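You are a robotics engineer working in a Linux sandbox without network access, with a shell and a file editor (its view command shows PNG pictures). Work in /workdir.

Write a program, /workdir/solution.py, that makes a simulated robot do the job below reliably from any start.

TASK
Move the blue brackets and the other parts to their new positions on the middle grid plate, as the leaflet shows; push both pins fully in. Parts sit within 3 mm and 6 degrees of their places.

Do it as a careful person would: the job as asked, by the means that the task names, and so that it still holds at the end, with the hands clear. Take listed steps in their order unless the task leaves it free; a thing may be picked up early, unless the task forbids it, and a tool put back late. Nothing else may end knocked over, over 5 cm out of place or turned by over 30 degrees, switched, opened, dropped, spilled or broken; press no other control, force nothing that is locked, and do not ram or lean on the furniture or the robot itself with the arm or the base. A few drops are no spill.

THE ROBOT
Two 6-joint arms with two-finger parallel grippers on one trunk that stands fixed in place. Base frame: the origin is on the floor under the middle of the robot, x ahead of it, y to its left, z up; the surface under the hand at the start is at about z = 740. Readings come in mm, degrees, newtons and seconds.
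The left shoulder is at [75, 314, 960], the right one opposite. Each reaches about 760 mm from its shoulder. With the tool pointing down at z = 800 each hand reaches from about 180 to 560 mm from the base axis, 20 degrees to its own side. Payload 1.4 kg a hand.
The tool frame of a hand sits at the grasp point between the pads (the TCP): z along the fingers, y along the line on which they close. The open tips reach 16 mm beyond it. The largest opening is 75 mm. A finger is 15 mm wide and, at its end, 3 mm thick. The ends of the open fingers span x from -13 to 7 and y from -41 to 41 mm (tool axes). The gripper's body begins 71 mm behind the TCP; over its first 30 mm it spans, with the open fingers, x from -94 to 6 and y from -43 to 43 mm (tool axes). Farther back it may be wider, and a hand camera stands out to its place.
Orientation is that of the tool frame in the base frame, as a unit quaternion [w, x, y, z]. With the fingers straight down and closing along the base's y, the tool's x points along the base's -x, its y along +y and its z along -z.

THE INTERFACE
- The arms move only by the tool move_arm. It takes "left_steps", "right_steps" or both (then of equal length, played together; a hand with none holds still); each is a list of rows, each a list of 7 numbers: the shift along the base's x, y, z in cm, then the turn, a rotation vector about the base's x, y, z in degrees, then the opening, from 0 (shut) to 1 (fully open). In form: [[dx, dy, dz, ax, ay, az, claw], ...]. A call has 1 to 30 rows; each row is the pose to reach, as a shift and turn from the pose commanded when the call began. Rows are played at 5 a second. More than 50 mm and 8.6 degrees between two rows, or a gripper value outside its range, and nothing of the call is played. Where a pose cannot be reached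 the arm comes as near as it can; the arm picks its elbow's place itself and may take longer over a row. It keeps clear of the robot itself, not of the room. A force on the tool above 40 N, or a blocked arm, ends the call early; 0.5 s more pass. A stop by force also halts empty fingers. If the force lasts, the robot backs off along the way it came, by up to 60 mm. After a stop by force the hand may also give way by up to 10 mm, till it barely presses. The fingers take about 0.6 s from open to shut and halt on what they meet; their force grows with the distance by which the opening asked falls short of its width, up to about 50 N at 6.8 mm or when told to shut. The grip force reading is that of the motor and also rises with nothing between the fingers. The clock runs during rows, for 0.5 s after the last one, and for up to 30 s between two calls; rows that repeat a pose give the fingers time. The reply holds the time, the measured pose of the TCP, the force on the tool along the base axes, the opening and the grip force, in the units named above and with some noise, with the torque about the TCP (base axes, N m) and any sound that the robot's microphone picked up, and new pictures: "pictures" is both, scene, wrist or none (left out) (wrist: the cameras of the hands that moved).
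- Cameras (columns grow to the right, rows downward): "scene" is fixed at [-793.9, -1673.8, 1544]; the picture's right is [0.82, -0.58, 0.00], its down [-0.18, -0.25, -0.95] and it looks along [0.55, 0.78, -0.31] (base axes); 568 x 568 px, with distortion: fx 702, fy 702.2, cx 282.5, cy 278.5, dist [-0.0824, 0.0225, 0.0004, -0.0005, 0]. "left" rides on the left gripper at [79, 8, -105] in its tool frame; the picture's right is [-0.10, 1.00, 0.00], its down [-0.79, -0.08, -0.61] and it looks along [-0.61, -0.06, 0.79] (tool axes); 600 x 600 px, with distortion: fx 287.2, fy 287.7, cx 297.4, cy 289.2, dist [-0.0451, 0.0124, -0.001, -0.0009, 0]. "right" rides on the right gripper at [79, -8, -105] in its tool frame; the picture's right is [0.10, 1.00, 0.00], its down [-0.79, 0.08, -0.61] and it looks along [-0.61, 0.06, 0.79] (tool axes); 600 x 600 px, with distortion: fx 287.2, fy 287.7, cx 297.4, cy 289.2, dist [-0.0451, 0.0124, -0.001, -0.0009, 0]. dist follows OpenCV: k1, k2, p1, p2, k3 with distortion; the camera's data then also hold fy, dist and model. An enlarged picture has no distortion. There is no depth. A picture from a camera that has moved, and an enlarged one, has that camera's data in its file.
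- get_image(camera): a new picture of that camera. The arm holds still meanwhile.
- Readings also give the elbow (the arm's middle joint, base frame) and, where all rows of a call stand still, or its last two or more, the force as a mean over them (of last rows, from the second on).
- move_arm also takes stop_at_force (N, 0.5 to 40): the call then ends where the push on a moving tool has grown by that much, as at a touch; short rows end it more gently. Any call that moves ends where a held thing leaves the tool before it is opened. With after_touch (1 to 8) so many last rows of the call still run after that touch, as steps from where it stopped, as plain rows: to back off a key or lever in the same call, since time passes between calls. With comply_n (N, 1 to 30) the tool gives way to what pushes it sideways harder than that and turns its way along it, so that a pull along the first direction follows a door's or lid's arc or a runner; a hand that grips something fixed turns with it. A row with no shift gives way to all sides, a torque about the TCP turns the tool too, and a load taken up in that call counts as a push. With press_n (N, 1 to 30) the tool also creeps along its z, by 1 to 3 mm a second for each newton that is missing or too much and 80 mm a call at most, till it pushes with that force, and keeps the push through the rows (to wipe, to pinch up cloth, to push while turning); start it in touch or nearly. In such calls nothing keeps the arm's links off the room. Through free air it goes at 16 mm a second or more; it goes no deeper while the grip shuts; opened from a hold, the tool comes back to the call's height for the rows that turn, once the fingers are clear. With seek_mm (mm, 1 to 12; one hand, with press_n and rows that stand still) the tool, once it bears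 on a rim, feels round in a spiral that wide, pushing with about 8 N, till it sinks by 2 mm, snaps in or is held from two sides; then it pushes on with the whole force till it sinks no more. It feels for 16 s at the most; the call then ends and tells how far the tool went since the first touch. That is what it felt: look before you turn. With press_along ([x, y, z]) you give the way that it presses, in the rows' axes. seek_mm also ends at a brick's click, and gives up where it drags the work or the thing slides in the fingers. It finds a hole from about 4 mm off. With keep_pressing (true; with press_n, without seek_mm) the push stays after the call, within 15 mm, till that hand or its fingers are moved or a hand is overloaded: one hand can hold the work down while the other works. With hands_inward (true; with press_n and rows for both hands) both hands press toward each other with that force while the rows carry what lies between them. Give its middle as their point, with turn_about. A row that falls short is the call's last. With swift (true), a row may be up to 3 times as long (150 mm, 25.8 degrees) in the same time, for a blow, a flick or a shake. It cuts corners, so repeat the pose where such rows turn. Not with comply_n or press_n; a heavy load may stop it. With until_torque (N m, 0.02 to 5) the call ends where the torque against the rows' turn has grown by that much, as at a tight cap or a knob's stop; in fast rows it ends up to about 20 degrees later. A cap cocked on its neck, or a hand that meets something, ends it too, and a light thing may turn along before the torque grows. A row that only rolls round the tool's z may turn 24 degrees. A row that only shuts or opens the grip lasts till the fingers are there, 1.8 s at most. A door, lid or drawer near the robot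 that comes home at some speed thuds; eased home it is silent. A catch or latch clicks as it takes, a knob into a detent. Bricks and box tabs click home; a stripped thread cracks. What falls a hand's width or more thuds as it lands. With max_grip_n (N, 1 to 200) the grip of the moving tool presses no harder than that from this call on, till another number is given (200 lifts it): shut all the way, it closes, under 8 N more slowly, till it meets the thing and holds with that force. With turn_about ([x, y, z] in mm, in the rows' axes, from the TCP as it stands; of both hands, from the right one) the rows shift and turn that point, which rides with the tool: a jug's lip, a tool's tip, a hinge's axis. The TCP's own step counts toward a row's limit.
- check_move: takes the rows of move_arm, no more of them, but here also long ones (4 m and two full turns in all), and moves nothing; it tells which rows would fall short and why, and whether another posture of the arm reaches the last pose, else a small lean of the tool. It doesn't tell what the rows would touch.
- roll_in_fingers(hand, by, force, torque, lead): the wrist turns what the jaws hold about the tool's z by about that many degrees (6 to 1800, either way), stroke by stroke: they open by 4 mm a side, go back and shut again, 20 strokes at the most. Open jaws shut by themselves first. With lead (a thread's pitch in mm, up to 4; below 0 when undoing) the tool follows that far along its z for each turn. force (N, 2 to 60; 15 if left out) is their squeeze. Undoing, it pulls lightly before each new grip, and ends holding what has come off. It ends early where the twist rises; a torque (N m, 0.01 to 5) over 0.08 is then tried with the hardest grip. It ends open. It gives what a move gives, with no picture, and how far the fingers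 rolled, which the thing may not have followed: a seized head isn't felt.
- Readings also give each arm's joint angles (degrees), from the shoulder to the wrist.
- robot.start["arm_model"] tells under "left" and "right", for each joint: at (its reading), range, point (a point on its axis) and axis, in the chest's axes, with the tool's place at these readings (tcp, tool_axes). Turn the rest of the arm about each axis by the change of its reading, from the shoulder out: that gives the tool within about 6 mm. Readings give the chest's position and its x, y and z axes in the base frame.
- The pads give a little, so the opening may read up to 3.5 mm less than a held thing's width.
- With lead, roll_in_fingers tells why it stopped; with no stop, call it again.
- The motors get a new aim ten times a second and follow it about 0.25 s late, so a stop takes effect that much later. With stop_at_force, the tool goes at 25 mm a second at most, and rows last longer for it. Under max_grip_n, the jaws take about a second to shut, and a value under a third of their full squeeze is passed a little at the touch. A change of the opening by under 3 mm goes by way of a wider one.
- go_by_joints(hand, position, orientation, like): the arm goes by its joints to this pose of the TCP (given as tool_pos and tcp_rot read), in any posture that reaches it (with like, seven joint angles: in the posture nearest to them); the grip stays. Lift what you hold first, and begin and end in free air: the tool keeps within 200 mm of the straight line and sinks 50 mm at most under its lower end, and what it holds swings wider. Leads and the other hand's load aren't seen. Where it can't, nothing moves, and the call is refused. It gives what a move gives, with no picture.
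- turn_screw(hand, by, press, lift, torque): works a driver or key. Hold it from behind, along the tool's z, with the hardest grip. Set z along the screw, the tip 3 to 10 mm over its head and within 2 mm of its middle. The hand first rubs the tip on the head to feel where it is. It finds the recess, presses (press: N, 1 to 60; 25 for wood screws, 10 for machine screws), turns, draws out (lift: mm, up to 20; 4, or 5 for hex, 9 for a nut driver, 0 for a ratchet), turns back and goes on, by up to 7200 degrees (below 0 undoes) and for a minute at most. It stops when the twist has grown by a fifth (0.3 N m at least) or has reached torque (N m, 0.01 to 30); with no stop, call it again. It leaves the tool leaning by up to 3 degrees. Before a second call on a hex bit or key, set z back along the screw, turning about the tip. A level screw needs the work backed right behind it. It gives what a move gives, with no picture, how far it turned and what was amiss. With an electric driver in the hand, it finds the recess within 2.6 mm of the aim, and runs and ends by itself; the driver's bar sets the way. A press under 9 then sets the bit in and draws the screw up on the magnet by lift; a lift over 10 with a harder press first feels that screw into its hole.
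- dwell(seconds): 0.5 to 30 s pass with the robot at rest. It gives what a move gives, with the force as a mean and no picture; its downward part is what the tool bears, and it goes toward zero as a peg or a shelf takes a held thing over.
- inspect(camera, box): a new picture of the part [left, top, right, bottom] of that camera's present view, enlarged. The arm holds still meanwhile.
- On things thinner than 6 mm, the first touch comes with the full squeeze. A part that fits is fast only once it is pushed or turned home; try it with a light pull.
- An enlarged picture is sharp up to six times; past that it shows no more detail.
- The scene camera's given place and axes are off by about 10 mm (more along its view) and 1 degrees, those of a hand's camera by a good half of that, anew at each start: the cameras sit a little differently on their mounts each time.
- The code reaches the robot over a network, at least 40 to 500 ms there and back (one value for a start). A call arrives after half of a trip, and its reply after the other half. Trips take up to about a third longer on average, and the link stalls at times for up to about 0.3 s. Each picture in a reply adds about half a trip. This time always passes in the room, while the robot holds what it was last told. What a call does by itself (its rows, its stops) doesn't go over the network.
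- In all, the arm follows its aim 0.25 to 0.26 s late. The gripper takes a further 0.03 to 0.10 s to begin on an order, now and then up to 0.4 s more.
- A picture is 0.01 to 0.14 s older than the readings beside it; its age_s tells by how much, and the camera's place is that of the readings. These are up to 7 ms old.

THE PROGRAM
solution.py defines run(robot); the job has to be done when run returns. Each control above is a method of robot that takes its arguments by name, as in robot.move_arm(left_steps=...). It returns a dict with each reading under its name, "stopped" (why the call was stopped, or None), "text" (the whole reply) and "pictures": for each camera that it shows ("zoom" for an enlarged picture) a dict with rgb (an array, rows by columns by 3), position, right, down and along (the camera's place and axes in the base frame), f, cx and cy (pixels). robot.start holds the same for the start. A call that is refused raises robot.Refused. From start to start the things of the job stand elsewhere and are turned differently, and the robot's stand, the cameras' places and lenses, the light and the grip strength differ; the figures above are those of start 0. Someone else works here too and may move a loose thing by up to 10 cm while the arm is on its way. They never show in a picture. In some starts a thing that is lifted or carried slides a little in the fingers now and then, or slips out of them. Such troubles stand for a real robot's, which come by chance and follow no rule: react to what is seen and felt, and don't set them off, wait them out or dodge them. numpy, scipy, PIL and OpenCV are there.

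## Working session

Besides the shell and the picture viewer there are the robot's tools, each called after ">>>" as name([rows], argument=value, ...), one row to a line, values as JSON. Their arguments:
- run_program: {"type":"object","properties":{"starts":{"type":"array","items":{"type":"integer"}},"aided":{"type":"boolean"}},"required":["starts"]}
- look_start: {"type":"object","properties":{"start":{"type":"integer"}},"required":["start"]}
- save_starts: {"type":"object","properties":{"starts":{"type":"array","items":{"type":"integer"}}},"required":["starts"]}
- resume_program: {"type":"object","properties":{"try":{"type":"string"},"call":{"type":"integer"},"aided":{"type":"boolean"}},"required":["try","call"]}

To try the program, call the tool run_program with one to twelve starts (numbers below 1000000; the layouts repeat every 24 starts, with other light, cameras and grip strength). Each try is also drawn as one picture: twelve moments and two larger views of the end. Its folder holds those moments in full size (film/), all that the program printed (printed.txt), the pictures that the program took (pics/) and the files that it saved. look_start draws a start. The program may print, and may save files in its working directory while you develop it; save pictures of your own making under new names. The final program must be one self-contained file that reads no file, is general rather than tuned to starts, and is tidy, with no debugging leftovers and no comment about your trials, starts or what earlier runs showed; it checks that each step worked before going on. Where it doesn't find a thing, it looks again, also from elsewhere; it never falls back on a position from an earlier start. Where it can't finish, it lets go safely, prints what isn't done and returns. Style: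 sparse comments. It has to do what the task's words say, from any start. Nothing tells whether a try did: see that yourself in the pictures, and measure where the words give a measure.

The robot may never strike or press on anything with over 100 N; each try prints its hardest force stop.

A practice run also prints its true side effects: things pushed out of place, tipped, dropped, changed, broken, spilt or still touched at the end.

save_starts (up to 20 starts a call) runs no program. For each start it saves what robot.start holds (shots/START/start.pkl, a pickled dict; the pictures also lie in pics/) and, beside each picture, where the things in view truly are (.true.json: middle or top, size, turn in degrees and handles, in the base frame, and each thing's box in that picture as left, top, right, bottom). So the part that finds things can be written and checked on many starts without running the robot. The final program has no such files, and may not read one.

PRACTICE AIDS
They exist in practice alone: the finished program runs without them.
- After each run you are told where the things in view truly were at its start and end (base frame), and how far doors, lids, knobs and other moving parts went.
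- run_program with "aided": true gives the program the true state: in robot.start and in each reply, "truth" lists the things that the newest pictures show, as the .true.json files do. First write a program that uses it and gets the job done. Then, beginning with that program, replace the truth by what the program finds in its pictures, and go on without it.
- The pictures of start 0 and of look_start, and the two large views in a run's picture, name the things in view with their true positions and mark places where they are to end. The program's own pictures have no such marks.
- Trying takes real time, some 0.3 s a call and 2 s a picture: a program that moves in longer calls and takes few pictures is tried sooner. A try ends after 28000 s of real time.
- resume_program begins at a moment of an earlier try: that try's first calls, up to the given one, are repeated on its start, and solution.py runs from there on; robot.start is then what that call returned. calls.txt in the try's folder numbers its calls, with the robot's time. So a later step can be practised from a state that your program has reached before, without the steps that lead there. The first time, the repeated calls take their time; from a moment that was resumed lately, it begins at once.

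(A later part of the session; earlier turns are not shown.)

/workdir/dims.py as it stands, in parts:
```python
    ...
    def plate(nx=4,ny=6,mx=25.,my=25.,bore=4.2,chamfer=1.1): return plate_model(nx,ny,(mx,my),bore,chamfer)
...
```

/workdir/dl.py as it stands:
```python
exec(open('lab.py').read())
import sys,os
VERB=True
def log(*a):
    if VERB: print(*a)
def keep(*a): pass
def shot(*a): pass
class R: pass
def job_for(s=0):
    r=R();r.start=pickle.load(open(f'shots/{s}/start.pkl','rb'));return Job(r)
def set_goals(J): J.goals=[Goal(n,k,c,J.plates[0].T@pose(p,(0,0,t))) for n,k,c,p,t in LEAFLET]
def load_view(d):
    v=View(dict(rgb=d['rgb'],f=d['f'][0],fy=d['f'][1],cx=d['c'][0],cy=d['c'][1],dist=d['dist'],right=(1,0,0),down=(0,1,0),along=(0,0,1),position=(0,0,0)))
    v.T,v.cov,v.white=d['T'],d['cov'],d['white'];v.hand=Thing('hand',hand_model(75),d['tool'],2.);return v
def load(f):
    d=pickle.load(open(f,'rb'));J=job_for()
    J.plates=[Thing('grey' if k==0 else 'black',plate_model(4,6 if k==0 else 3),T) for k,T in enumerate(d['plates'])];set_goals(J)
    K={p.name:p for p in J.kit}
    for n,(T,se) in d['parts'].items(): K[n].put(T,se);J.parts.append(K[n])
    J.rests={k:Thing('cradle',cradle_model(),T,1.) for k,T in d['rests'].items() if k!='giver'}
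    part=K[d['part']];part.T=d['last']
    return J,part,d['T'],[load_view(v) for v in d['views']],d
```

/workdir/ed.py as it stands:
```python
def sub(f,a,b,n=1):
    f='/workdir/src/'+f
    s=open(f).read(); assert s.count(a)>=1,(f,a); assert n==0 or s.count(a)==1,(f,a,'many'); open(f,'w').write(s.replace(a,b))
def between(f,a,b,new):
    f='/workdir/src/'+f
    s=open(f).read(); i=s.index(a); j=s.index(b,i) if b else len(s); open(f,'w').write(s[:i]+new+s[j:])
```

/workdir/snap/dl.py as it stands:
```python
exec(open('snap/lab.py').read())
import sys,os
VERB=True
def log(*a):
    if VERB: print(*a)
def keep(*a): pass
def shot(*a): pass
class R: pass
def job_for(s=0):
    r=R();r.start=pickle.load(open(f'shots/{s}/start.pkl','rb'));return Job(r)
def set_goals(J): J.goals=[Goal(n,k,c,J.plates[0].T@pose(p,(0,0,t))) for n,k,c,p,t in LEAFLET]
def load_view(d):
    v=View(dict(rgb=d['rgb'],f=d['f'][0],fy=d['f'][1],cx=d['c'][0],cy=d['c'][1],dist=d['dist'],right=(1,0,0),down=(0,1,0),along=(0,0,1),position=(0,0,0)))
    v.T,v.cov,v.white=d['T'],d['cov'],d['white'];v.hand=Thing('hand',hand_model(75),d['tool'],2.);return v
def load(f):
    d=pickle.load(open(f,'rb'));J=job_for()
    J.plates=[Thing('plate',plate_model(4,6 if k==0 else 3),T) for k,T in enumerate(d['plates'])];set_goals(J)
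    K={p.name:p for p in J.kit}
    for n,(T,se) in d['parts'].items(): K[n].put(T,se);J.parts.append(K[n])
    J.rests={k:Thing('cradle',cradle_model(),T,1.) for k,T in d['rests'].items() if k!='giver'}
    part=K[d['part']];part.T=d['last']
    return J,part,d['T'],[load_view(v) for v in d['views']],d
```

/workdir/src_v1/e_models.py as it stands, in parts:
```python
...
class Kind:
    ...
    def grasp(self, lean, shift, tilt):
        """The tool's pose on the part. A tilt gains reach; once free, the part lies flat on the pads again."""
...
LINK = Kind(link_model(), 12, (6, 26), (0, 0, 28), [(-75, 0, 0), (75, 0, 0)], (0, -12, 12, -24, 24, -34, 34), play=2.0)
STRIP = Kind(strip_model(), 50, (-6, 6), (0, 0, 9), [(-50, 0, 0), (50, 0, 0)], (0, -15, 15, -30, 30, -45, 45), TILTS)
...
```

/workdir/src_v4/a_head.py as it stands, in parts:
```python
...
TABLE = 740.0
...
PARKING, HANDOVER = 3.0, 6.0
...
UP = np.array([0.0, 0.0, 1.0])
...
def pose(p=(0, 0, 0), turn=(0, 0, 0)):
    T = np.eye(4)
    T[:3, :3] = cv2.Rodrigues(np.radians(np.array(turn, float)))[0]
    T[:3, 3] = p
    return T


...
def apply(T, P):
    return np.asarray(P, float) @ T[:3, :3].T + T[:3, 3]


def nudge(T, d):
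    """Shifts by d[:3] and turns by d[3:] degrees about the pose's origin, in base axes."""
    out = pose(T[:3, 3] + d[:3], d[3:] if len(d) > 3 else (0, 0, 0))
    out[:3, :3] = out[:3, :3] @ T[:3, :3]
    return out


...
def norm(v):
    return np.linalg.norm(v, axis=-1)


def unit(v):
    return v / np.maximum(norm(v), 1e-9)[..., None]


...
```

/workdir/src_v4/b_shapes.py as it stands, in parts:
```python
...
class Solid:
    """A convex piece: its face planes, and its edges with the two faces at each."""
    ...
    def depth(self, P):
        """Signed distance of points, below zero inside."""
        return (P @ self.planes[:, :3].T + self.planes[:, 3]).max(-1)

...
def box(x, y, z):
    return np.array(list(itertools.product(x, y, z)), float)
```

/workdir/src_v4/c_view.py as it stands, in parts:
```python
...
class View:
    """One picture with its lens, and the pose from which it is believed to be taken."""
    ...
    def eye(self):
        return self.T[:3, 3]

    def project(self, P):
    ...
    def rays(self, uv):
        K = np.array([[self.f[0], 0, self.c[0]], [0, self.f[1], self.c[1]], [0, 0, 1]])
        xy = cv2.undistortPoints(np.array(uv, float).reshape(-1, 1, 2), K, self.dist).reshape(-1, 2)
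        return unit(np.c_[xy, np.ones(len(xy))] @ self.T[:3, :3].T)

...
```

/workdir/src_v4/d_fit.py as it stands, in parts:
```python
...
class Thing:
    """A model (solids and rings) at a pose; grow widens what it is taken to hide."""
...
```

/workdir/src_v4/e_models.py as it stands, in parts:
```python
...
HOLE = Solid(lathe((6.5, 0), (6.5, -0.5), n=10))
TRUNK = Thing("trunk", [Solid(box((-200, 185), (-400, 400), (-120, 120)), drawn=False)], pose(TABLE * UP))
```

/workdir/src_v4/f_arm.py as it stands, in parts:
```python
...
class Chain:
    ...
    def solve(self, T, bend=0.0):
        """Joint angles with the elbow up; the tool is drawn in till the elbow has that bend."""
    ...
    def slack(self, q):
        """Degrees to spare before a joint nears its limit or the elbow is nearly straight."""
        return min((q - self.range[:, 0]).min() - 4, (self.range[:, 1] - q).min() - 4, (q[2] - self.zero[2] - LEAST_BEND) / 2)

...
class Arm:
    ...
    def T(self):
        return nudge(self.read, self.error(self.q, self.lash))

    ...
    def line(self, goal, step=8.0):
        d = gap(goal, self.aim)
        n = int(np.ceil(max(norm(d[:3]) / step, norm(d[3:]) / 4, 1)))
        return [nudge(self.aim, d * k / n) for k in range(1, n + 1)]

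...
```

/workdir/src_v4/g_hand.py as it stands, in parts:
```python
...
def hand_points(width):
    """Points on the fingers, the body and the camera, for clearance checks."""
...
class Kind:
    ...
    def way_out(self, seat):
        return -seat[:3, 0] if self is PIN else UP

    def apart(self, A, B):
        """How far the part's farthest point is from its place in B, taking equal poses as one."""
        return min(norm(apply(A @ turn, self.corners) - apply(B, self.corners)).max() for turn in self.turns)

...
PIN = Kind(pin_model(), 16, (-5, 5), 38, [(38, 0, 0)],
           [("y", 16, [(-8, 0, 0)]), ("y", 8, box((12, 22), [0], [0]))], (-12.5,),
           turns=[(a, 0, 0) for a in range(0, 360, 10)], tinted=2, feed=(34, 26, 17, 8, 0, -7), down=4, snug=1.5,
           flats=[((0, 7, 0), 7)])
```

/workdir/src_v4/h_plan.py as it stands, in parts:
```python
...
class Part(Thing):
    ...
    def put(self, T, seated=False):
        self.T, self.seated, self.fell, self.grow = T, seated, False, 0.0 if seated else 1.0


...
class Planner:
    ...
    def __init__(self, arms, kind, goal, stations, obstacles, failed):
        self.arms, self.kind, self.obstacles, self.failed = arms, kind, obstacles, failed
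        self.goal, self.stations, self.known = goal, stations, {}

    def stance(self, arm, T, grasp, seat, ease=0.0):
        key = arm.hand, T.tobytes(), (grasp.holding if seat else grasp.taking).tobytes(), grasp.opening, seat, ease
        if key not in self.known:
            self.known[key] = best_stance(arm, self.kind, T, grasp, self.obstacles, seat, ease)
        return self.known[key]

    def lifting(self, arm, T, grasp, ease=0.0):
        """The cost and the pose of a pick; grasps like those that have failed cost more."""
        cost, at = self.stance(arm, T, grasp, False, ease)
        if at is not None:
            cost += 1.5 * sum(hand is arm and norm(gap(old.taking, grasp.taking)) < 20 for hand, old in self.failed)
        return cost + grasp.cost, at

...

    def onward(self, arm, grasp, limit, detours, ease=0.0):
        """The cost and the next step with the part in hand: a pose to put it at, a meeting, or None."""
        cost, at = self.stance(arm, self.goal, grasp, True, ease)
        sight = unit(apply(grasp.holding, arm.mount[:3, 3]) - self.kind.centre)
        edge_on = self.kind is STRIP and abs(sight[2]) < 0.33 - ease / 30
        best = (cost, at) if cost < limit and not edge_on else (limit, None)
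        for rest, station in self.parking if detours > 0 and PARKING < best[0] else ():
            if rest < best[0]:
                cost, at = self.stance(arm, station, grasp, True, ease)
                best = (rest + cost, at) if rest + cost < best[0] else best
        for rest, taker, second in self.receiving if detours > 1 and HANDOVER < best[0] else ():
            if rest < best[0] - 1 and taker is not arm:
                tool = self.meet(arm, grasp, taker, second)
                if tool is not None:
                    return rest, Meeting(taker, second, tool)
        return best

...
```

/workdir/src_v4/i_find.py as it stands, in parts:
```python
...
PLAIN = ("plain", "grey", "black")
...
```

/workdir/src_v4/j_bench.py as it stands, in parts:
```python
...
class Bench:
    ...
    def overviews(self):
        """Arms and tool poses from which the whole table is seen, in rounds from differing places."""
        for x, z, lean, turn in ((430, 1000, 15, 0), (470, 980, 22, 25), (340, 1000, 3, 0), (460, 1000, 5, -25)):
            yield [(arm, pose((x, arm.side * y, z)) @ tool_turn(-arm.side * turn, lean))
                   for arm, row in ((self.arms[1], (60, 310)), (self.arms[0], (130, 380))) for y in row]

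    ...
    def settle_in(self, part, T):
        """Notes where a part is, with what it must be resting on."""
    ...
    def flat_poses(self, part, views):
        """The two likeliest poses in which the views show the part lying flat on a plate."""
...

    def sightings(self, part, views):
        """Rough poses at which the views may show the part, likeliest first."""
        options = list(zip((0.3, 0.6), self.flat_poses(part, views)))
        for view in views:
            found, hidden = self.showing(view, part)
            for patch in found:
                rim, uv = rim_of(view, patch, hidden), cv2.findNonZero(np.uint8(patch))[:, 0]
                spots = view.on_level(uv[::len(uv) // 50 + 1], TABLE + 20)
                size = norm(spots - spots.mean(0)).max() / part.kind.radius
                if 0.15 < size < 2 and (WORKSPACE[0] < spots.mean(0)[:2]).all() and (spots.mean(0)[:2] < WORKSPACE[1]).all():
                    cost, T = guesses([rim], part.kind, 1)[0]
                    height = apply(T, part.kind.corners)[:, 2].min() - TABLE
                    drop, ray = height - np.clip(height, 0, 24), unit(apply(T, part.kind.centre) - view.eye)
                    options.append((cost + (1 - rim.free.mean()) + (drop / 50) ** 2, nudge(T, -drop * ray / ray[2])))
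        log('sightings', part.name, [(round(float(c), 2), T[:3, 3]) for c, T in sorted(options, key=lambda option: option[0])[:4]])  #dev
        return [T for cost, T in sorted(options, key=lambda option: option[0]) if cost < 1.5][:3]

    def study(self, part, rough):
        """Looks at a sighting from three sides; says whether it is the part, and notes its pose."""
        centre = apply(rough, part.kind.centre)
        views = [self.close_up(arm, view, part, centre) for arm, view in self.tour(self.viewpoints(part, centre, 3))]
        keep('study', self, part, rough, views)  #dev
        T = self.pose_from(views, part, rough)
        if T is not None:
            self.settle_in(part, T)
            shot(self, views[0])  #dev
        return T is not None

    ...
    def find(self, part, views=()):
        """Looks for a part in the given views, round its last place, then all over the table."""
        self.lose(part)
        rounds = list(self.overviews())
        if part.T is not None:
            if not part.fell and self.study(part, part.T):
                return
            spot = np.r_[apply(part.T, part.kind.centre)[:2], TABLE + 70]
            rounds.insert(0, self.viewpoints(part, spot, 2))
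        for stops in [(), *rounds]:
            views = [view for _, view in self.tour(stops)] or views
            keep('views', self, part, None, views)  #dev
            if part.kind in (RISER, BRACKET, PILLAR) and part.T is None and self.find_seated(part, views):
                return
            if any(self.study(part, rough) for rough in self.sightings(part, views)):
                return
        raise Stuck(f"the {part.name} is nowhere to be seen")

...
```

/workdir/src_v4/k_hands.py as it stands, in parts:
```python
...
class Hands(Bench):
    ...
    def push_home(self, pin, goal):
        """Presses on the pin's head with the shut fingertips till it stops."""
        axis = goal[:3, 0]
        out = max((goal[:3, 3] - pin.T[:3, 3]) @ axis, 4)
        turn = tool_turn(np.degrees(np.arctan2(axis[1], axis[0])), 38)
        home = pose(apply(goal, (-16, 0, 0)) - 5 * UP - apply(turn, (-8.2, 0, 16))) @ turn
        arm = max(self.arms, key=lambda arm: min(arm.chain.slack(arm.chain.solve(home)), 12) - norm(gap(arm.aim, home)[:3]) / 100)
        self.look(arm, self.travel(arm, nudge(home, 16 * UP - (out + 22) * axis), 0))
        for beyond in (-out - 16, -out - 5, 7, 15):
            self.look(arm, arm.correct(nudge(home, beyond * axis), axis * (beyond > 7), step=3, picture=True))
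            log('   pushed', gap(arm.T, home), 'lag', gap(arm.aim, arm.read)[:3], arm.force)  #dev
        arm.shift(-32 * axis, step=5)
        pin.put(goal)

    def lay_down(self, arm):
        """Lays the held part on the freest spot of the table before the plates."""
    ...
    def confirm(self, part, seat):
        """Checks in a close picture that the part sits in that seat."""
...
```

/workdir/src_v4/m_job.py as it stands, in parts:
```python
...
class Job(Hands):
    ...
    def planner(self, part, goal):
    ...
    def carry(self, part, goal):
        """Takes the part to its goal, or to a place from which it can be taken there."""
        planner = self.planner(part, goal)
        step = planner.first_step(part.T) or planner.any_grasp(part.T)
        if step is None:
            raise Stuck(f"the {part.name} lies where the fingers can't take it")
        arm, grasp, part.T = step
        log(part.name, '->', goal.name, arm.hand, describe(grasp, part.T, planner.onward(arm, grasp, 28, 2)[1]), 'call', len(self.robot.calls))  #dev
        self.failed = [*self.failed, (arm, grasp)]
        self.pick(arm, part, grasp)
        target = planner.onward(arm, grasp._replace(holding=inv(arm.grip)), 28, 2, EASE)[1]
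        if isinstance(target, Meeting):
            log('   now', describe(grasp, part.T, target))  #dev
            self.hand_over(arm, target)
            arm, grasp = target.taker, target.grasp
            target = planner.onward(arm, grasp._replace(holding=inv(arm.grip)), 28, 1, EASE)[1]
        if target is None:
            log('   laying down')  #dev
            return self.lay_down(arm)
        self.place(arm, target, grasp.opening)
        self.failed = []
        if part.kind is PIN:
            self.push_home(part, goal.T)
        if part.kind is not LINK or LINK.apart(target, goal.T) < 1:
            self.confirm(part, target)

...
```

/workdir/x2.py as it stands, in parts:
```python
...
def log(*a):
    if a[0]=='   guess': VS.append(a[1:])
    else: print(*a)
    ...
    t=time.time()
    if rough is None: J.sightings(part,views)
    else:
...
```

```bash
cd /workdir && cat > y1.py <<'E'
exec(open('dl.py').read())
np.set_printoptions(precision=1,suppress=True)
J,part,rough,views,d=load('runs/021_start121/k032_confirm.pkl')
J.settle_in(part,J.goals[4].T)
for pin,goal in zip(J.kit[5:7],J.goals[5:7]):
    print(pin.name,pin.T[:3,3],pin.T[:3,0])
    pl=J.planner(pin,goal);arm=J.arms[0]
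    for g in PIN.grasps:
        c,at=pl.stance(arm,goal.T,g,True)
        c2,at2=pl.lifting(arm,pin.T,g)
        # best roll
        opts=[(o,o@g.taking) for o in (pin.T@t for t in PIN.turns)]
        opts=[p for p in opts if p[1][2,2]<-.2];opts.sort(key=lambda p:p[1][2,1]**2)
        tool=opts[0][1];P=apply(tool,hand_points(g.opening))
        print(f'lean {np.degrees(np.arctan2(g.taking[0,2],-g.taking[2,2])):.0f} put {c:.1f} take {c2:.1f} slack {arm.chain.slack(arm.chain.solve(tool)):.1f}',arm.chain.solve(tool),'trunk',TRUNK.depth(P).min().round(1),'table',(P[:,2].min()-TABLE).round(1),[ (t.name,t.depth(P).min().round(1)) for t in pl.obstacles if t.depth(P).min()<5])
print(arm.chain.range)
E
python3 y1.py
```

```text
first pin [362.4 310.4 761.1] [1.  0.1 0.3]
lean 10 put inf take 0.4 slack 22.0 [ -3.7  13.5 149.   -9.9  87.2   0.1] trunk 8.5 table 10.1 [('cradle', np.float64(3.1)), ('cradle', np.float64(3.1))]
lean 5 put inf take 0.5 slack 27.4 [ -3.6  15.6 143.6  -1.7  87.2  -0.1] trunk 15.0 table 9.9 [('cradle', np.float64(2.9)), ('cradle', np.float64(2.9))]
lean 15 put inf take inf slack 16.8 [ -3.7  12.3 154.2 -18.9  87.2   0.3] trunk 1.8 table 10.2 [('cradle', np.float64(3.2)), ('cradle', np.float64(3.2))]
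lean 0 put inf take 0.6 slack 32.9 [ -3.6  18.4 138.1   6.1  87.3  -0.3] trunk 15.0 table 9.7 [('cradle', np.float64(2.7)), ('cradle', np.float64(2.7))]
lean 20 put inf take inf slack 11.7 [ -3.7  12.2 159.3 -28.9  87.3   0.5] trunk -3.5 table 10.4 [('cradle', np.float64(3.4)), ('cradle', np.float64(3.4))]
lean -5 put inf take 0.5 slack 38.5 [ -3.5  21.4 132.5  13.7  87.3  -0.5] trunk 15.0 table 10.7 [('cradle', np.float64(3.7)), ('cradle', np.float64(3.7))]
lean 25 put 0.3 take inf slack 7.0 [ -3.7  13.8 164.  -40.3  87.3   0.8] trunk -7.6 table 10.7 [('cradle', np.float64(3.7)), ('cradle', np.float64(3.7))]
lean -10 put inf take 0.6 slack 44.0 [ -3.5  24.7 126.8  21.1  87.4  -0.6] trunk 15.0 table 11.6 [('cradle', np.float64(4.6)), ('cradle', np.float64(4.6))]
lean 30 put 0.2 take inf slack 2.7 [ -3.7  17.8 168.3 -53.6  87.4   1. ] trunk -10.3 table 10.9 [('cradle', np.float64(3.9)), ('cradle', np.float64(3.9))]
lean -15 put inf take 0.8 slack 41.1 [ -3.4  28.4 121.   28.1  87.4  -0.8] trunk 15.0 table 12.6 []
lean 35 put 0.2 take inf slack -1.0 [ -3.7  25.2 172.  -69.7  87.5   1.3] trunk -11.7 table 10.9 [('cradle', np.float64(4.1)), ('cradle', np.float64(4.1))]
lean -20 put inf take 1.2 slack 38.2 [ -3.3  32.4 115.1  35.   87.5  -1. ] trunk 15.0 table 12.9 [('cradle', np.float64(4.4)), ('cradle', np.float64(4.4))]
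lean 40 put 0.1 take inf slack -4.7 [ -3.6  36.5 174.7 -88.7  87.7   1.5] trunk -11.8 table -2.3 [('cradle', np.float64(4.3)), ('cradle', np.float64(4.3))]
lean -25 put inf take 1.7 slack 35.2 [ -3.3  36.6 109.2  41.8  87.6  -1.1] trunk 15.0 table 12.7 [('cradle', np.float64(3.3)), ('cradle', np.float64(3.3))]
lean 45 put 0.1 take inf slack -25.5 [  -3.5   51.2  175.8 -109.5   88.     1.8] trunk -10.5 table -15.3 [('cradle', np.float64(4.5)), ('cradle', np.float64(4.5))]
lean -30 put inf take 2.3 slack 32.2 [ -3.2  41.1 103.   48.5  87.7  -1.2] trunk 15.0 table 12.5 [('cradle', np.float64(2.9)), ('cradle', np.float64(2.7))]
lean 50 put 0.1 take inf slack -45.3 [  -3.3   66.6  175.2 -129.3   88.3    2. ] trunk -8.0 table -28.2 [('cradle', np.float64(4.8)), ('cradle', np.float64(4.8))]
lean -35 put inf take 2.9 slack 28.9 [-3.1 45.7 96.8 55.1 87.8 -1.4] trunk 15.0 table 12.3 [('cradle', np.float64(2.9)), ('cradle', np.float64(2.7))]
second pin [359.6 358.3 761.2] [1.  0.1 0.3]
lean 10 put inf take 0.5 slack 23.0 [-13.   14.  148.   -9.1  85.3  -8.6] trunk 5.6 table 11.0 [('cradle', np.float64(4.0)), ('cradle', np.float64(4.0))]
lean 5 put inf take 0.3 slack 28.3 [-12.4  16.1 142.7  -0.9  86.3  -8.4] trunk 13.5 table 10.8 [('cradle', np.float64(3.8)), ('cradle', np.float64(3.8))]
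lean 15 put inf take inf slack 17.8 [-13.6  12.7 153.2 -17.9  84.2  -8.7] trunk -1.0 table 11.2 [('cradle', np.float64(4.2)), ('cradle', np.float64(4.2))]
lean 0 put inf take 0.4 slack 33.8 [-11.9  18.8 137.2   6.7  87.2  -8.2] trunk 15.0 table 10.6 [('cradle', np.float64(3.6)), ('cradle', np.float64(3.6))]
lean 20 put inf take inf slack 12.8 [-14.3  12.6 158.2 -27.6  83.1  -8.7] trunk -6.4 table 11.4 [('cradle', np.float64(4.4)), ('cradle', np.float64(4.4))]
lean -5 put inf take 0.4 slack 39.3 [-11.4  21.8 131.7  14.3  88.   -8. ] trunk 15.0 table 11.6 [('cradle', np.float64(4.6)), ('cradle', np.float64(4.6))]
lean 25 put 0.1 take inf slack 8.1 [-15.   14.  162.9 -38.6  81.9  -8.7] trunk -10.5 table 11.6 [('cradle', np.float64(4.6)), ('cradle', np.float64(4.6))]
lean -10 put inf take 0.5 slack 43.6 [-11.   25.1 126.   21.5  88.8  -7.7] trunk 15.0 table 12.5 []
lean 30 put 0.1 take inf slack 3.8 [-15.9  17.7 167.2 -51.5  80.5  -8.5] trunk -13.3 table 11.8 [('cradle', np.float64(4.8)), ('cradle', np.float64(4.8))]
lean -15 put inf take 0.7 slack 40.8 [-10.6  28.8 120.3  28.6  89.4  -7.4] trunk 15.0 table 13.5 []
lean 35 put 0.1 take inf slack 0.2 [-16.7  24.4 170.8 -66.8  79.1  -8.2] trunk -14.7 table 12.0 []
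lean -20 put inf take 1.1 slack 37.8 [-10.3  32.8 114.4  35.4  90.1  -7.1] trunk 15.0 table 13.8 []
lean 40 put 0.1 take inf slack -2.5 [-17.7  34.7 173.5 -84.7  77.7  -7.7] trunk -14.8 table -1.2 []
lean -25 put inf take 1.6 slack 34.9 [-10.   37.  108.4  42.1  90.7  -6.8] trunk 15.0 table 13.6 [('cradle', np.float64(4.3)), ('cradle', np.float64(4.3))]
lean 45 put 0.1 take inf slack -20.6 [ -18.6   48.2  174.8 -104.6   76.2   -7.1] trunk -13.6 table -14.3 []
lean -30 put inf take 2.2 slack 31.8 [ -9.7  41.4 102.3  48.8  91.2  -6.5] trunk 15.0 table 13.4 [('cradle', np.float64(3.3)), ('cradle', np.float64(3.1))]
lean 50 put 0.1 take inf slack -39.8 [ -19.6   62.8  174.5 -123.8   74.7   -6.3] trunk -10.9 table -27.2 []
lean -35 put inf take 2.7 slack 28.6 [-9.5 46.  96.1 55.4 91.7 -6.1] trunk 15.0 table 13.2 [('cradle', np.float64(3.3)), ('cradle', np.float64(3.1))]
[[-148.  173.]
 [ -88.  118.]
 [   2.  175.]
 [ -88.   88.]
 [   2.  178.]
 [-118.  118.]]
```

```bash
cd /workdir && python3 - <<'E'
import cv2
im=cv2.imread('shots/1/pics/000_scene.png')
import numpy as np
im=(255*(im/255.)**.55).astype(np.uint8)
c=im[230:420,70:330]
cv2.imwrite('o.png',cv2.resize(c,None,fx=4,fy=4,interpolation=cv2.INTER_CUBIC))
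E
cat shots/1/pics/000_scene.json; grep -n "TRUNK" src_v1/*.py src_v2/*.py | head
```

```text
{"position": [-519.9, 840.9, 1236.3], "right": [-0.6005, -0.7996, 0.0], "down": [-0.2169, 0.1629, -0.9625], "along": [0.7696, -0.578, -0.2713], "f": 559.7, "cx": 282.5, "cy": 278.5, "fy": 559.8, "dist": [-0.0824, 0.0225, 0.0004, -0.0005, 0], "model": "radial", "age_s": 0.124}
```

View /workdir/o.png

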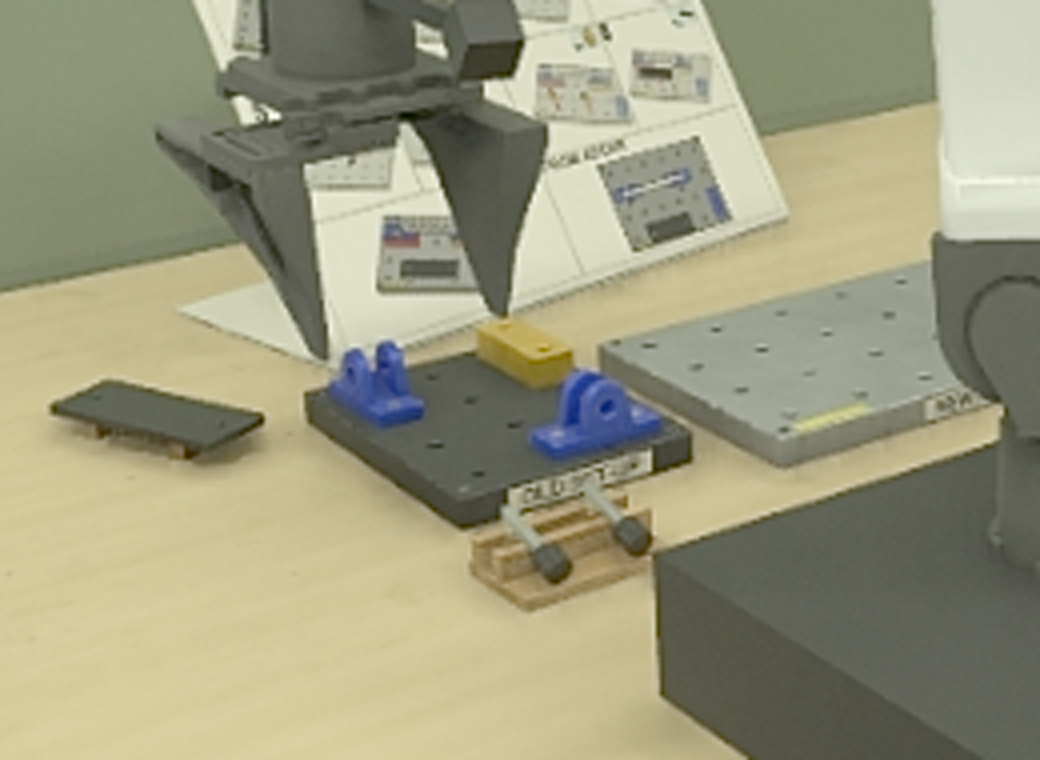

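```bash
cd /workdir && cat > y2.py <<'E'
exec(open('dl.py').read())
np.set_printoptions(precision=1,suppress=True)
tiles=[]
for s in range(0,24,2):
    st=pickle.load(open(f'shots/{s}/start.pkl','rb'));v=View(st['pictures']['scene'])
    im=np.ascontiguousarray((255*(v.rgb/255)**.55).astype(np.uint8)[...,::-1])
    im=cv2.resize(im,None,fx=2,fy=2,interpolation=cv2.INTER_CUBIC)
    sd=np.sign(v.eye[1])
    for (x,y,z),col in (((185,400,860),(0,0,255)),((160,400,860),(0,255,0))):
        P=[(x,sd*y,z),(x,-sd*y,z),(x,sd*y,z),(-100,sd*y,z),(x,sd*y,z),(x,sd*y,z-70)]
        uv=v.project(np.array(P,float))*2+.5
        for a,b in zip(uv[::2],uv[1::2]): cv2.line(im,tuple(np.int32(a)),tuple(np.int32(b)),col,1)
    c=np.int32(uv[0]);c=c.clip(150,im.shape[0]-150)
    tiles.append(im[c[1]-150:c[1]+150,c[0]-150:c[0]+150]);print(s,v.eye)
cv2.imwrite('o.png',np.vstack([np.hstack(tiles[i:i+4]) for i in (0,4,8)]))
E
python3 y2.py
```

```text
0 [ -793.9 -1673.8  1544. ]
2 [ 511.9 -891.7 1146.3]
4 [ 362.5 -874.6 1261.2]
6 [ -170.9 -1402.8  1568.8]
8 [ 209.1  923.4 1105.5]
10 [  28.4  840.1 1191.7]
12 [ -172.6 -1052.6  1209.7]
14 [ 252.4  951.6 1248.3]
16 [ 313.3 -867.6 1129.8]
18 [ -119.8 -1547.2  1181.2]
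20 [ 386.3 -931.2 1169.9]
22 [-137.4  766.9 1078.5]
```

View /workdir/o.png

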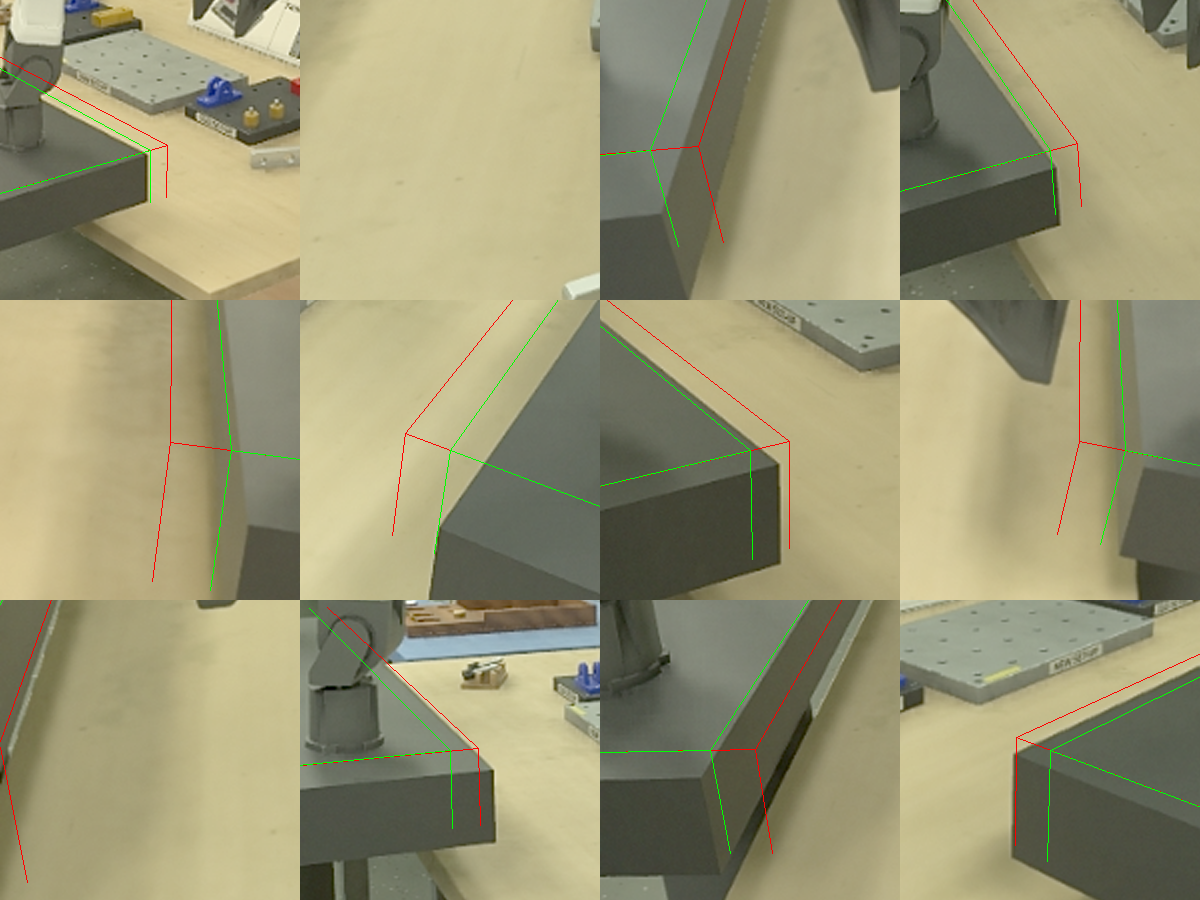

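```bash
cd /workdir && cat > y2.py <<'E'
exec(open('dl.py').read())
np.set_printoptions(precision=1,suppress=True)
obs={0:(147,153),4:(60,213),6:(156,168),8:(246,227),10:(140,227),12:(178,163),14:(243,167),18:(192,169),20:(101,177),22:(114,156)}
A=[];b=[]
for s,p in obs.items():
    st=pickle.load(open(f'shots/{s}/start.pkl','rb'));v=View(st['pictures']['scene'])
    sd=np.sign(v.eye[1]);c=np.int32(v.project(np.array([185,sd*400,860.]))*2+.5).clip(150,1136-150)
    uv=(np.array(p)-150+c-.5)/2;r=v.rays([uv])[0]*(1,sd,1);e=v.eye*(1,sd,1)
    M=(np.eye(3)-np.outer(r,r))/norm(e-(165,430,860));A.append(M);b.append(M@e)
X=np.linalg.lstsq(np.vstack(A),np.hstack(b),rcond=None)[0];print(X,[round(float(norm(M@X-bb))*57,1) for M,bb in zip(A,b)])
E
python3 y2.py
```

```text
[168.2 451.4 870. ] [0.8, 1.0, 0.3, 1.8, 1.4, 0.6, 1.9, 1.9, 0.8, 0.9]
```

```bash
cd /workdir && cat > y1.py <<'E'
exec(open('dl.py').read())
np.set_printoptions(precision=1,suppress=True)
J,part,rough,views,d=load('runs/021_start121/k032_confirm.pkl')
J.settle_in(part,J.goals[4].T)
for pin,goal in zip(J.kit[5:7],J.goals[5:7]):
    print(pin.name,pin.T[:3,3],goal.T[:3,3])
    pl=J.planner(pin,goal);arm=J.arms[0]
    for g in sorted(PIN.grasps,key=lambda g:g.taking[0,2]):
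        print(f'lean {np.degrees(np.arctan2(g.taking[0,2],-g.taking[2,2])):.0f}',[round(float(pl.stance(arm,nudge(goal.T,-k*goal.T[:3,0]),g,True)[0]),1) for k in (0,6,12,18)])
E
python3 y1.py
```

```text
first pin [362.4 310.4 761.1] [527.4 -16.2 802. ]
lean -35 [inf, inf, inf, inf]
lean -30 [inf, inf, inf, inf]
lean -25 [inf, inf, inf, inf]
lean -20 [inf, inf, inf, inf]
lean -15 [inf, inf, inf, inf]
lean -10 [inf, inf, inf, inf]
lean -5 [inf, inf, inf, inf]
lean 0 [inf, inf, inf, inf]
lean 5 [inf, inf, 2.6, 1.1]
lean 10 [inf, 2.5, 0.6, 0.4]
lean 15 [inf, 0.5, 0.2, 0.2]
lean 20 [inf, 0.2, 0.2, 0.1]
lean 25 [0.3, 0.1, 0.1, 0.1]
lean 30 [0.2, 0.1, 0.1, 0.0]
lean 35 [0.2, 0.0, 0.0, 0.0]
lean 40 [0.1, 0.0, 0.0, 0.0]
lean 45 [0.1, 0.0, 0.0, 0.0]
lean 50 [0.1, 0.0, 0.0, 0.0]
second pin [359.6 358.3 761.2] [523.6 133.8 802. ]
lean -35 [inf, inf, inf, inf]
lean -30 [inf, inf, inf, inf]
lean -25 [inf, inf, inf, inf]
lean -20 [inf, inf, inf, inf]
lean -15 [inf, inf, inf, inf]
lean -10 [inf, inf, inf, 2.3]
lean -5 [inf, inf, inf, 0.6]
lean 0 [inf, inf, 0.3, 0.2]
lean 5 [inf, 0.3, 0.1, 0.1]
lean 10 [inf, 0.1, 0.1, 0.1]
lean 15 [inf, 0.1, 0.0, 0.0]
lean 20 [inf, 0.0, 0.0, 0.0]
lean 25 [0.1, 0.0, 0.0, 0.0]
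lean 30 [0.1, 0.0, 0.0, 0.0]
lean 35 [0.1, 0.0, 0.0, 0.0]
lean 40 [0.1, 0.0, 0.0, 0.0]
lean 45 [0.1, 0.0, 0.0, 0.0]
lean 50 [0.1, 0.0, 0.0, 0.0]
```

```bash
cd /workdir && grep -H "TROUBLE" runs/0{1[2-9],2*}_*/log.txt | sed 's/runs.//; s/.log.txt:TROUBLE//' | grep -v "slipped" | cut -c1-110; ls runs/021_start140 | grep -v "^[ks][0-9]"
```

```text
012_start0 the pin-1 didn't go into its seat
012_start0 the pin1 didn't go into its seat
013_start2 the link didn't go into its seat
013_start2 the b3 didn't go into its seat
013_start4 the link didn't go into its seat
013_start4 the b3 didn't go into its seat
013_start4 the p1 didn't go into its seat
013_start6 the p1 didn't go into its seat
013_start8 the link didn't go into its seat
013_start8 the b3 didn't go into its seat
013_start8 the p1 didn't go into its seat
013_start8 the strip didn't go into its seat
014_start13 the link won't go into its seat 164
016_start16 the second bracket won't go into its seat 172
016_start16 the fingers didn't get hold of the second bracket 204
017_start15 there is no free way for the right hand 152
017_start17 it found no way there; nothing moved 60
017_start17 it found no way there; nothing moved 63
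017_start17 it found no way there; nothing moved 64
017_start17 it found no way there; nothing moved 65
017_start17 it found no way there; nothing moved 66
017_start17 it found no way there; nothing moved 67
017_start17 it found no way there; nothing moved 68
017_start17 it found no way there; nothing moved 69
018_start17 the link doesn't seem to sit in its place 212
018_start17 the link is no longer where it was 221
018_start18 the first bracket won't go into its seat 146
018_start18 the arm is blocked on its way 167
018_start18 the arm is blocked on its way 181
018_start18 the arm is blocked on its way 195
018_start18 the arm is blocked on its way 209
018_start18 the arm is blocked on its way 223
018_start18 the arm is blocked on its way 237
018_start18 the arm is blocked on its way 251
018_start18 the arm is blocked on its way 265
018_start19 the second bracket won't go into its seat 168
018_start19 the strip won't go into its seat 485
019_start20 the fingers didn't get hold of the first pin 263
019_start20 the fingers didn't get hold of the strip 342
019_start22 the strip is no longer where it was 379
019_start24 the first pin is no longer where it was 221
019_start25 the link doesn't seem to sit in its place 184
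019_start25 the fingers didn't get hold of the strip 446
019_start26 the fingers didn't get hold of the red riser 71
019_start26 the link is no longer where it was 172
019_start26 the link doesn't seem to sit in its place 232
019_start39 the link is no longer where it was 230
019_start39 the link is no longer where it was 252
019_start39 the link is no longer where it was 279
019_start39 there is no free way for the left hand 390
019_start43 the fingers didn't get hold of the strip 315
020_start101 the strip won't go into its seat 284
020_start114 the link doesn't seem to sit in its place 188
020_start116 the strip won't go into its seat 306
020_start116 the strip doesn't seem to sit in its place 339
020_start116 the strip doesn't seem to sit in its place 364
020_start116 the strip doesn't seem to sit in its place 390
020_start116 the strip doesn't seem to sit in its place 415
021_start121 the second pin is no longer where it was 268
021_start121 the fingers didn't get hold of the second pin 283
021_start131 the link doesn't seem to sit in its place 131
calls.pkl
calls.txt
film
film.png
log.txt
pics
printed.txt
solution.py
```

```bash
cd /workdir && cat ed.py && python3 - <<'E'
from ed import *
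sub('src/e_models.py','TRUNK = Thing("trunk", [Solid(box((-200, 185), (-400, 400), (-120, 120)), drawn=False)], pose(TABLE * UP))',
 'TRUNK = Thing("trunk", [Solid(box((-200, 180), (-455, 455), (-120, 130)), drawn=False)], pose(TABLE * UP))')
sub('src/h_plan.py','''        self.goal, self.stations, self.known = goal, stations, {}
''','''        self.stations, self.known, self.targets = stations, {}, [(0.0, goal)]
        if kind is PIN:
            # A pin may be let go short of home, as it is pushed in afterwards.
            self.targets.append((1.0, nudge(goal, 12 * kind.way_out(goal))))
''')
between('src/h_plan.py','''        cost, at = self.stance(arm, self.goal, grasp, True, ease)
''','''        for rest, taker, second in self.receiving''','''        sight = unit(apply(grasp.holding, arm.mount[:3, 3]) - self.kind.centre)
        edge_on = self.kind is STRIP and abs(sight[2]) < 0.33 - ease / 30
        best = limit, None
        for rest, target in [] if edge_on else self.targets:
            best = self.cheaper(best, rest, arm, target, grasp, ease)
        for rest, station in self.parking if detours > 0 and PARKING < best[0] else ():
            best = self.cheaper(best, rest, arm, station, grasp, ease)
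''')
sub('src/h_plan.py','''    def onward(self''','''    def cheaper(self, best, rest, arm, seat, grasp, ease):
        """The cost and the pose of putting the part in that seat, if that beats best."""
        if rest < best[0]:
            cost, at = self.stance(arm, seat, grasp, True, ease)
            return (rest + cost, at) if rest + cost < best[0] else best
        return best

    def onward(self''')
sub('src/m_job.py','''            self.push_home(part, goal.T)
        if part.kind is not LINK or LINK.apart(target, goal.T) < 1:
''','''            self.push_home(part, goal.T)
        elif part.kind is not LINK or LINK.apart(target, goal.T) < 1:
''')
sub('src/m_job.py','''            self.push_home(part, goal.T)
            self.confirm(part, goal.T)
''','''            self.push_home(part, goal.T)
''')
sub('src/k_hands.py','''        pin.put(goal)
''','''        pin.put(goal)
        self.confirm(pin, goal)
''')
sub('src/j_bench.py','''    def sightings(self, part, views):
        """Rough poses at which the views may show the part, likeliest first."""
        options = list(zip((0.3, 0.6), self.flat_poses(part, views)))
''','''    def sightings(self, part, views, tried):
        """Rough poses at which the views may show the part, likeliest first."""
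        def doubt(option):
            cost, centre = option[0], apply(option[1], part.kind.centre)
            under = np.array([[*centre[:2], TABLE + 10]])
            on_plate = any(plate.depth(under)[0] < 0 for plate in self.plates)
            return (cost + 0.4 * (on_plate and part.colour in PLAIN and part.T is None)
                    + 0.4 * sum(norm(centre - apply(T, part.kind.centre)) < 20 for T in tried))

        options = list(zip((0.3, 0.6), self.flat_poses(part, views)))
''')
between('src/j_bench.py','''        log('sightings',''','''    def study(''','''        options = sorted((option for option in options if option[0] < 1.5), key=doubt)
        log('sightings', part.name, [(round(float(doubt(o)), 2), o[1][:3, 3]) for o in options[:4]])  #dev
        return [T for _, T in options[:3]]

''')
sub('src/j_bench.py','''        rounds = list(self.overviews())
''','''        rounds, tried = list(self.overviews()), []
''')
sub('src/j_bench.py','''            if any(self.study(part, rough) for rough in self.sightings(part, views)):
                return
''','''            for rough in self.sightings(part, views, tried):
                if self.study(part, rough):
                    return
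                tried.append(rough)
''')
E
sed -n '/def cheaper/,/return best$/p;/def onward/,/@cached/p' src/h_plan.py; sed -i 's/J.sightings(part,views)/J.sightings(part,views,[])/' x2.py; python3 build.py opt0.py; python3 x2.py runs/021_start121/k011_views.pkl runs/021_start121/k019_views.pkl; cat lab.py
```

```text
def sub(f,a,b,n=1):
    f='/workdir/src/'+f
    s=open(f).read(); assert s.count(a)>=1,(f,a); assert n==0 or s.count(a)==1,(f,a,'many'); open(f,'w').write(s.replace(a,b))
def between(f,a,b,new):
    f='/workdir/src/'+f
    s=open(f).read(); i=s.index(a); j=s.index(b,i) if b else len(s); open(f,'w').write(s[:i]+new+s[j:])
    def onward(self, arm, grasp, limit, detours, ease=0.0):
        """The cost and the next step with the part in hand: a pose to put it at, a meeting, or None."""
        cost, at = self.stance(arm, self.goal, grasp, True, ease)
        sight = unit(apply(grasp.holding, arm.mount[:3, 3]) - self.kind.centre)
        edge_on = self.kind is STRIP and abs(sight[2]) < 0.33 - ease / 30
        best = (cost, at) if cost < limit and not edge_on else (limit, None)
        for rest, station in self.parking if detours > 0 and PARKING < best[0] else ():
            if rest < best[0]:
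                cost, at = self.stance(arm, station, grasp, True, ease)
                best = (rest + cost, at) if rest + cost < best[0] else best
        for rest, taker, second in self.receiving if detours > 1 and HANDOVER < best[0] else ():
            if rest < best[0] - 1 and taker is not arm:
                tool = self.meet(arm, grasp, taker, second)
                if tool is not None:
                    return rest, Meeting(taker, second, tool)
        return best

    @cached_property
1916 lines
== runs/021_start121/k011_views.pkl first pin 4 []
import glob,pickle,time,json
exec(''.join(open(f).read() for f in sorted(glob.glob('/workdir/src/[a-y]_*.py'))))
def save(f,im): cv2.imwrite(f,np.ascontiguousarray(np.asarray(im)[...,::-1]))
def draw(view,things,others=(),k=1,step=3,rot=True,gamma=.7,crop=None):
    im=(255*(view.rgb/255)**gamma).astype(np.uint8)
    im=cv2.resize(im,None,fx=k,fy=k,interpolation=cv2.INTER_CUBIC)
    o=Outline(view,things,others,np.zeros(3),step)
    if len(o.uv):
        off,w=o.measure(view,2.5)
        for p,f,ww in zip(o.uv,off,w):
            c=(0,255,0) if ww>0 and abs(f)<.8 else (255,0,255)
            q=(p+.5)*k-.5
            cv2.circle(im,(int(q[0]*16),int(q[1]*16)),10,c,-1,cv2.LINE_AA,4)
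    if crop is not None:
        c=(view.project(np.array(crop[0],float))*k).astype(int);h=crop[1]//2
        im=cv2.copyMakeBorder(im,h,h,h,h,cv2.BORDER_CONSTANT);c=np.clip(c,0,im.shape[0]-2*h)
        im=im[c[1]:c[1]+2*h,c[0]:c[0]+2*h]
    return im[::-1,::-1] if rot else im
def tile(ims,cols):
    h=max(i.shape[0] for i in ims);w=max(i.shape[1] for i in ims)
    out=np.zeros((h*((len(ims)+cols-1)//cols),w*cols,3),np.uint8)
    for k,i in enumerate(ims): out[h*(k//cols):h*(k//cols)+i.shape[0],w*(k%cols):w*(k%cols)+i.shape[1]]=i
    return out
def tool_read(r,h):
    T=pose(r[h+'_tool_pos']);T[:3,:3]=Rotation.from_quat(np.roll(r[h+'_tcp_rot'],-1)).as_matrix();return T
np.set_printoptions(precision=2,suppress=True,linewidth=170)Traceback (most recent call last):
  File "<stdin>", line 2, in <module>
  File "/workdir/ed.py", line 3, in sub
    s=open(f).read(); assert s.count(a)>=1,(f,a); assert n==0 or s.count(a)==1,(f,a,'many'); open(f,'w').write(s.replace(a,b))
      ~~~~^^^
FileNotFoundError: [Errno 2] No such file or directory: '/workdir/src/src/e_models.py'
Traceback (most recent call last):
  File "/workdir/x2.py", line 13, in <module>
    if rough is None: J.sightings(part,views,[])
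                      ~~~~~~~~~~~^^^^^^^^^^^^^^^
TypeError: Bench.sightings() takes 3 positional arguments but 4 were given
```

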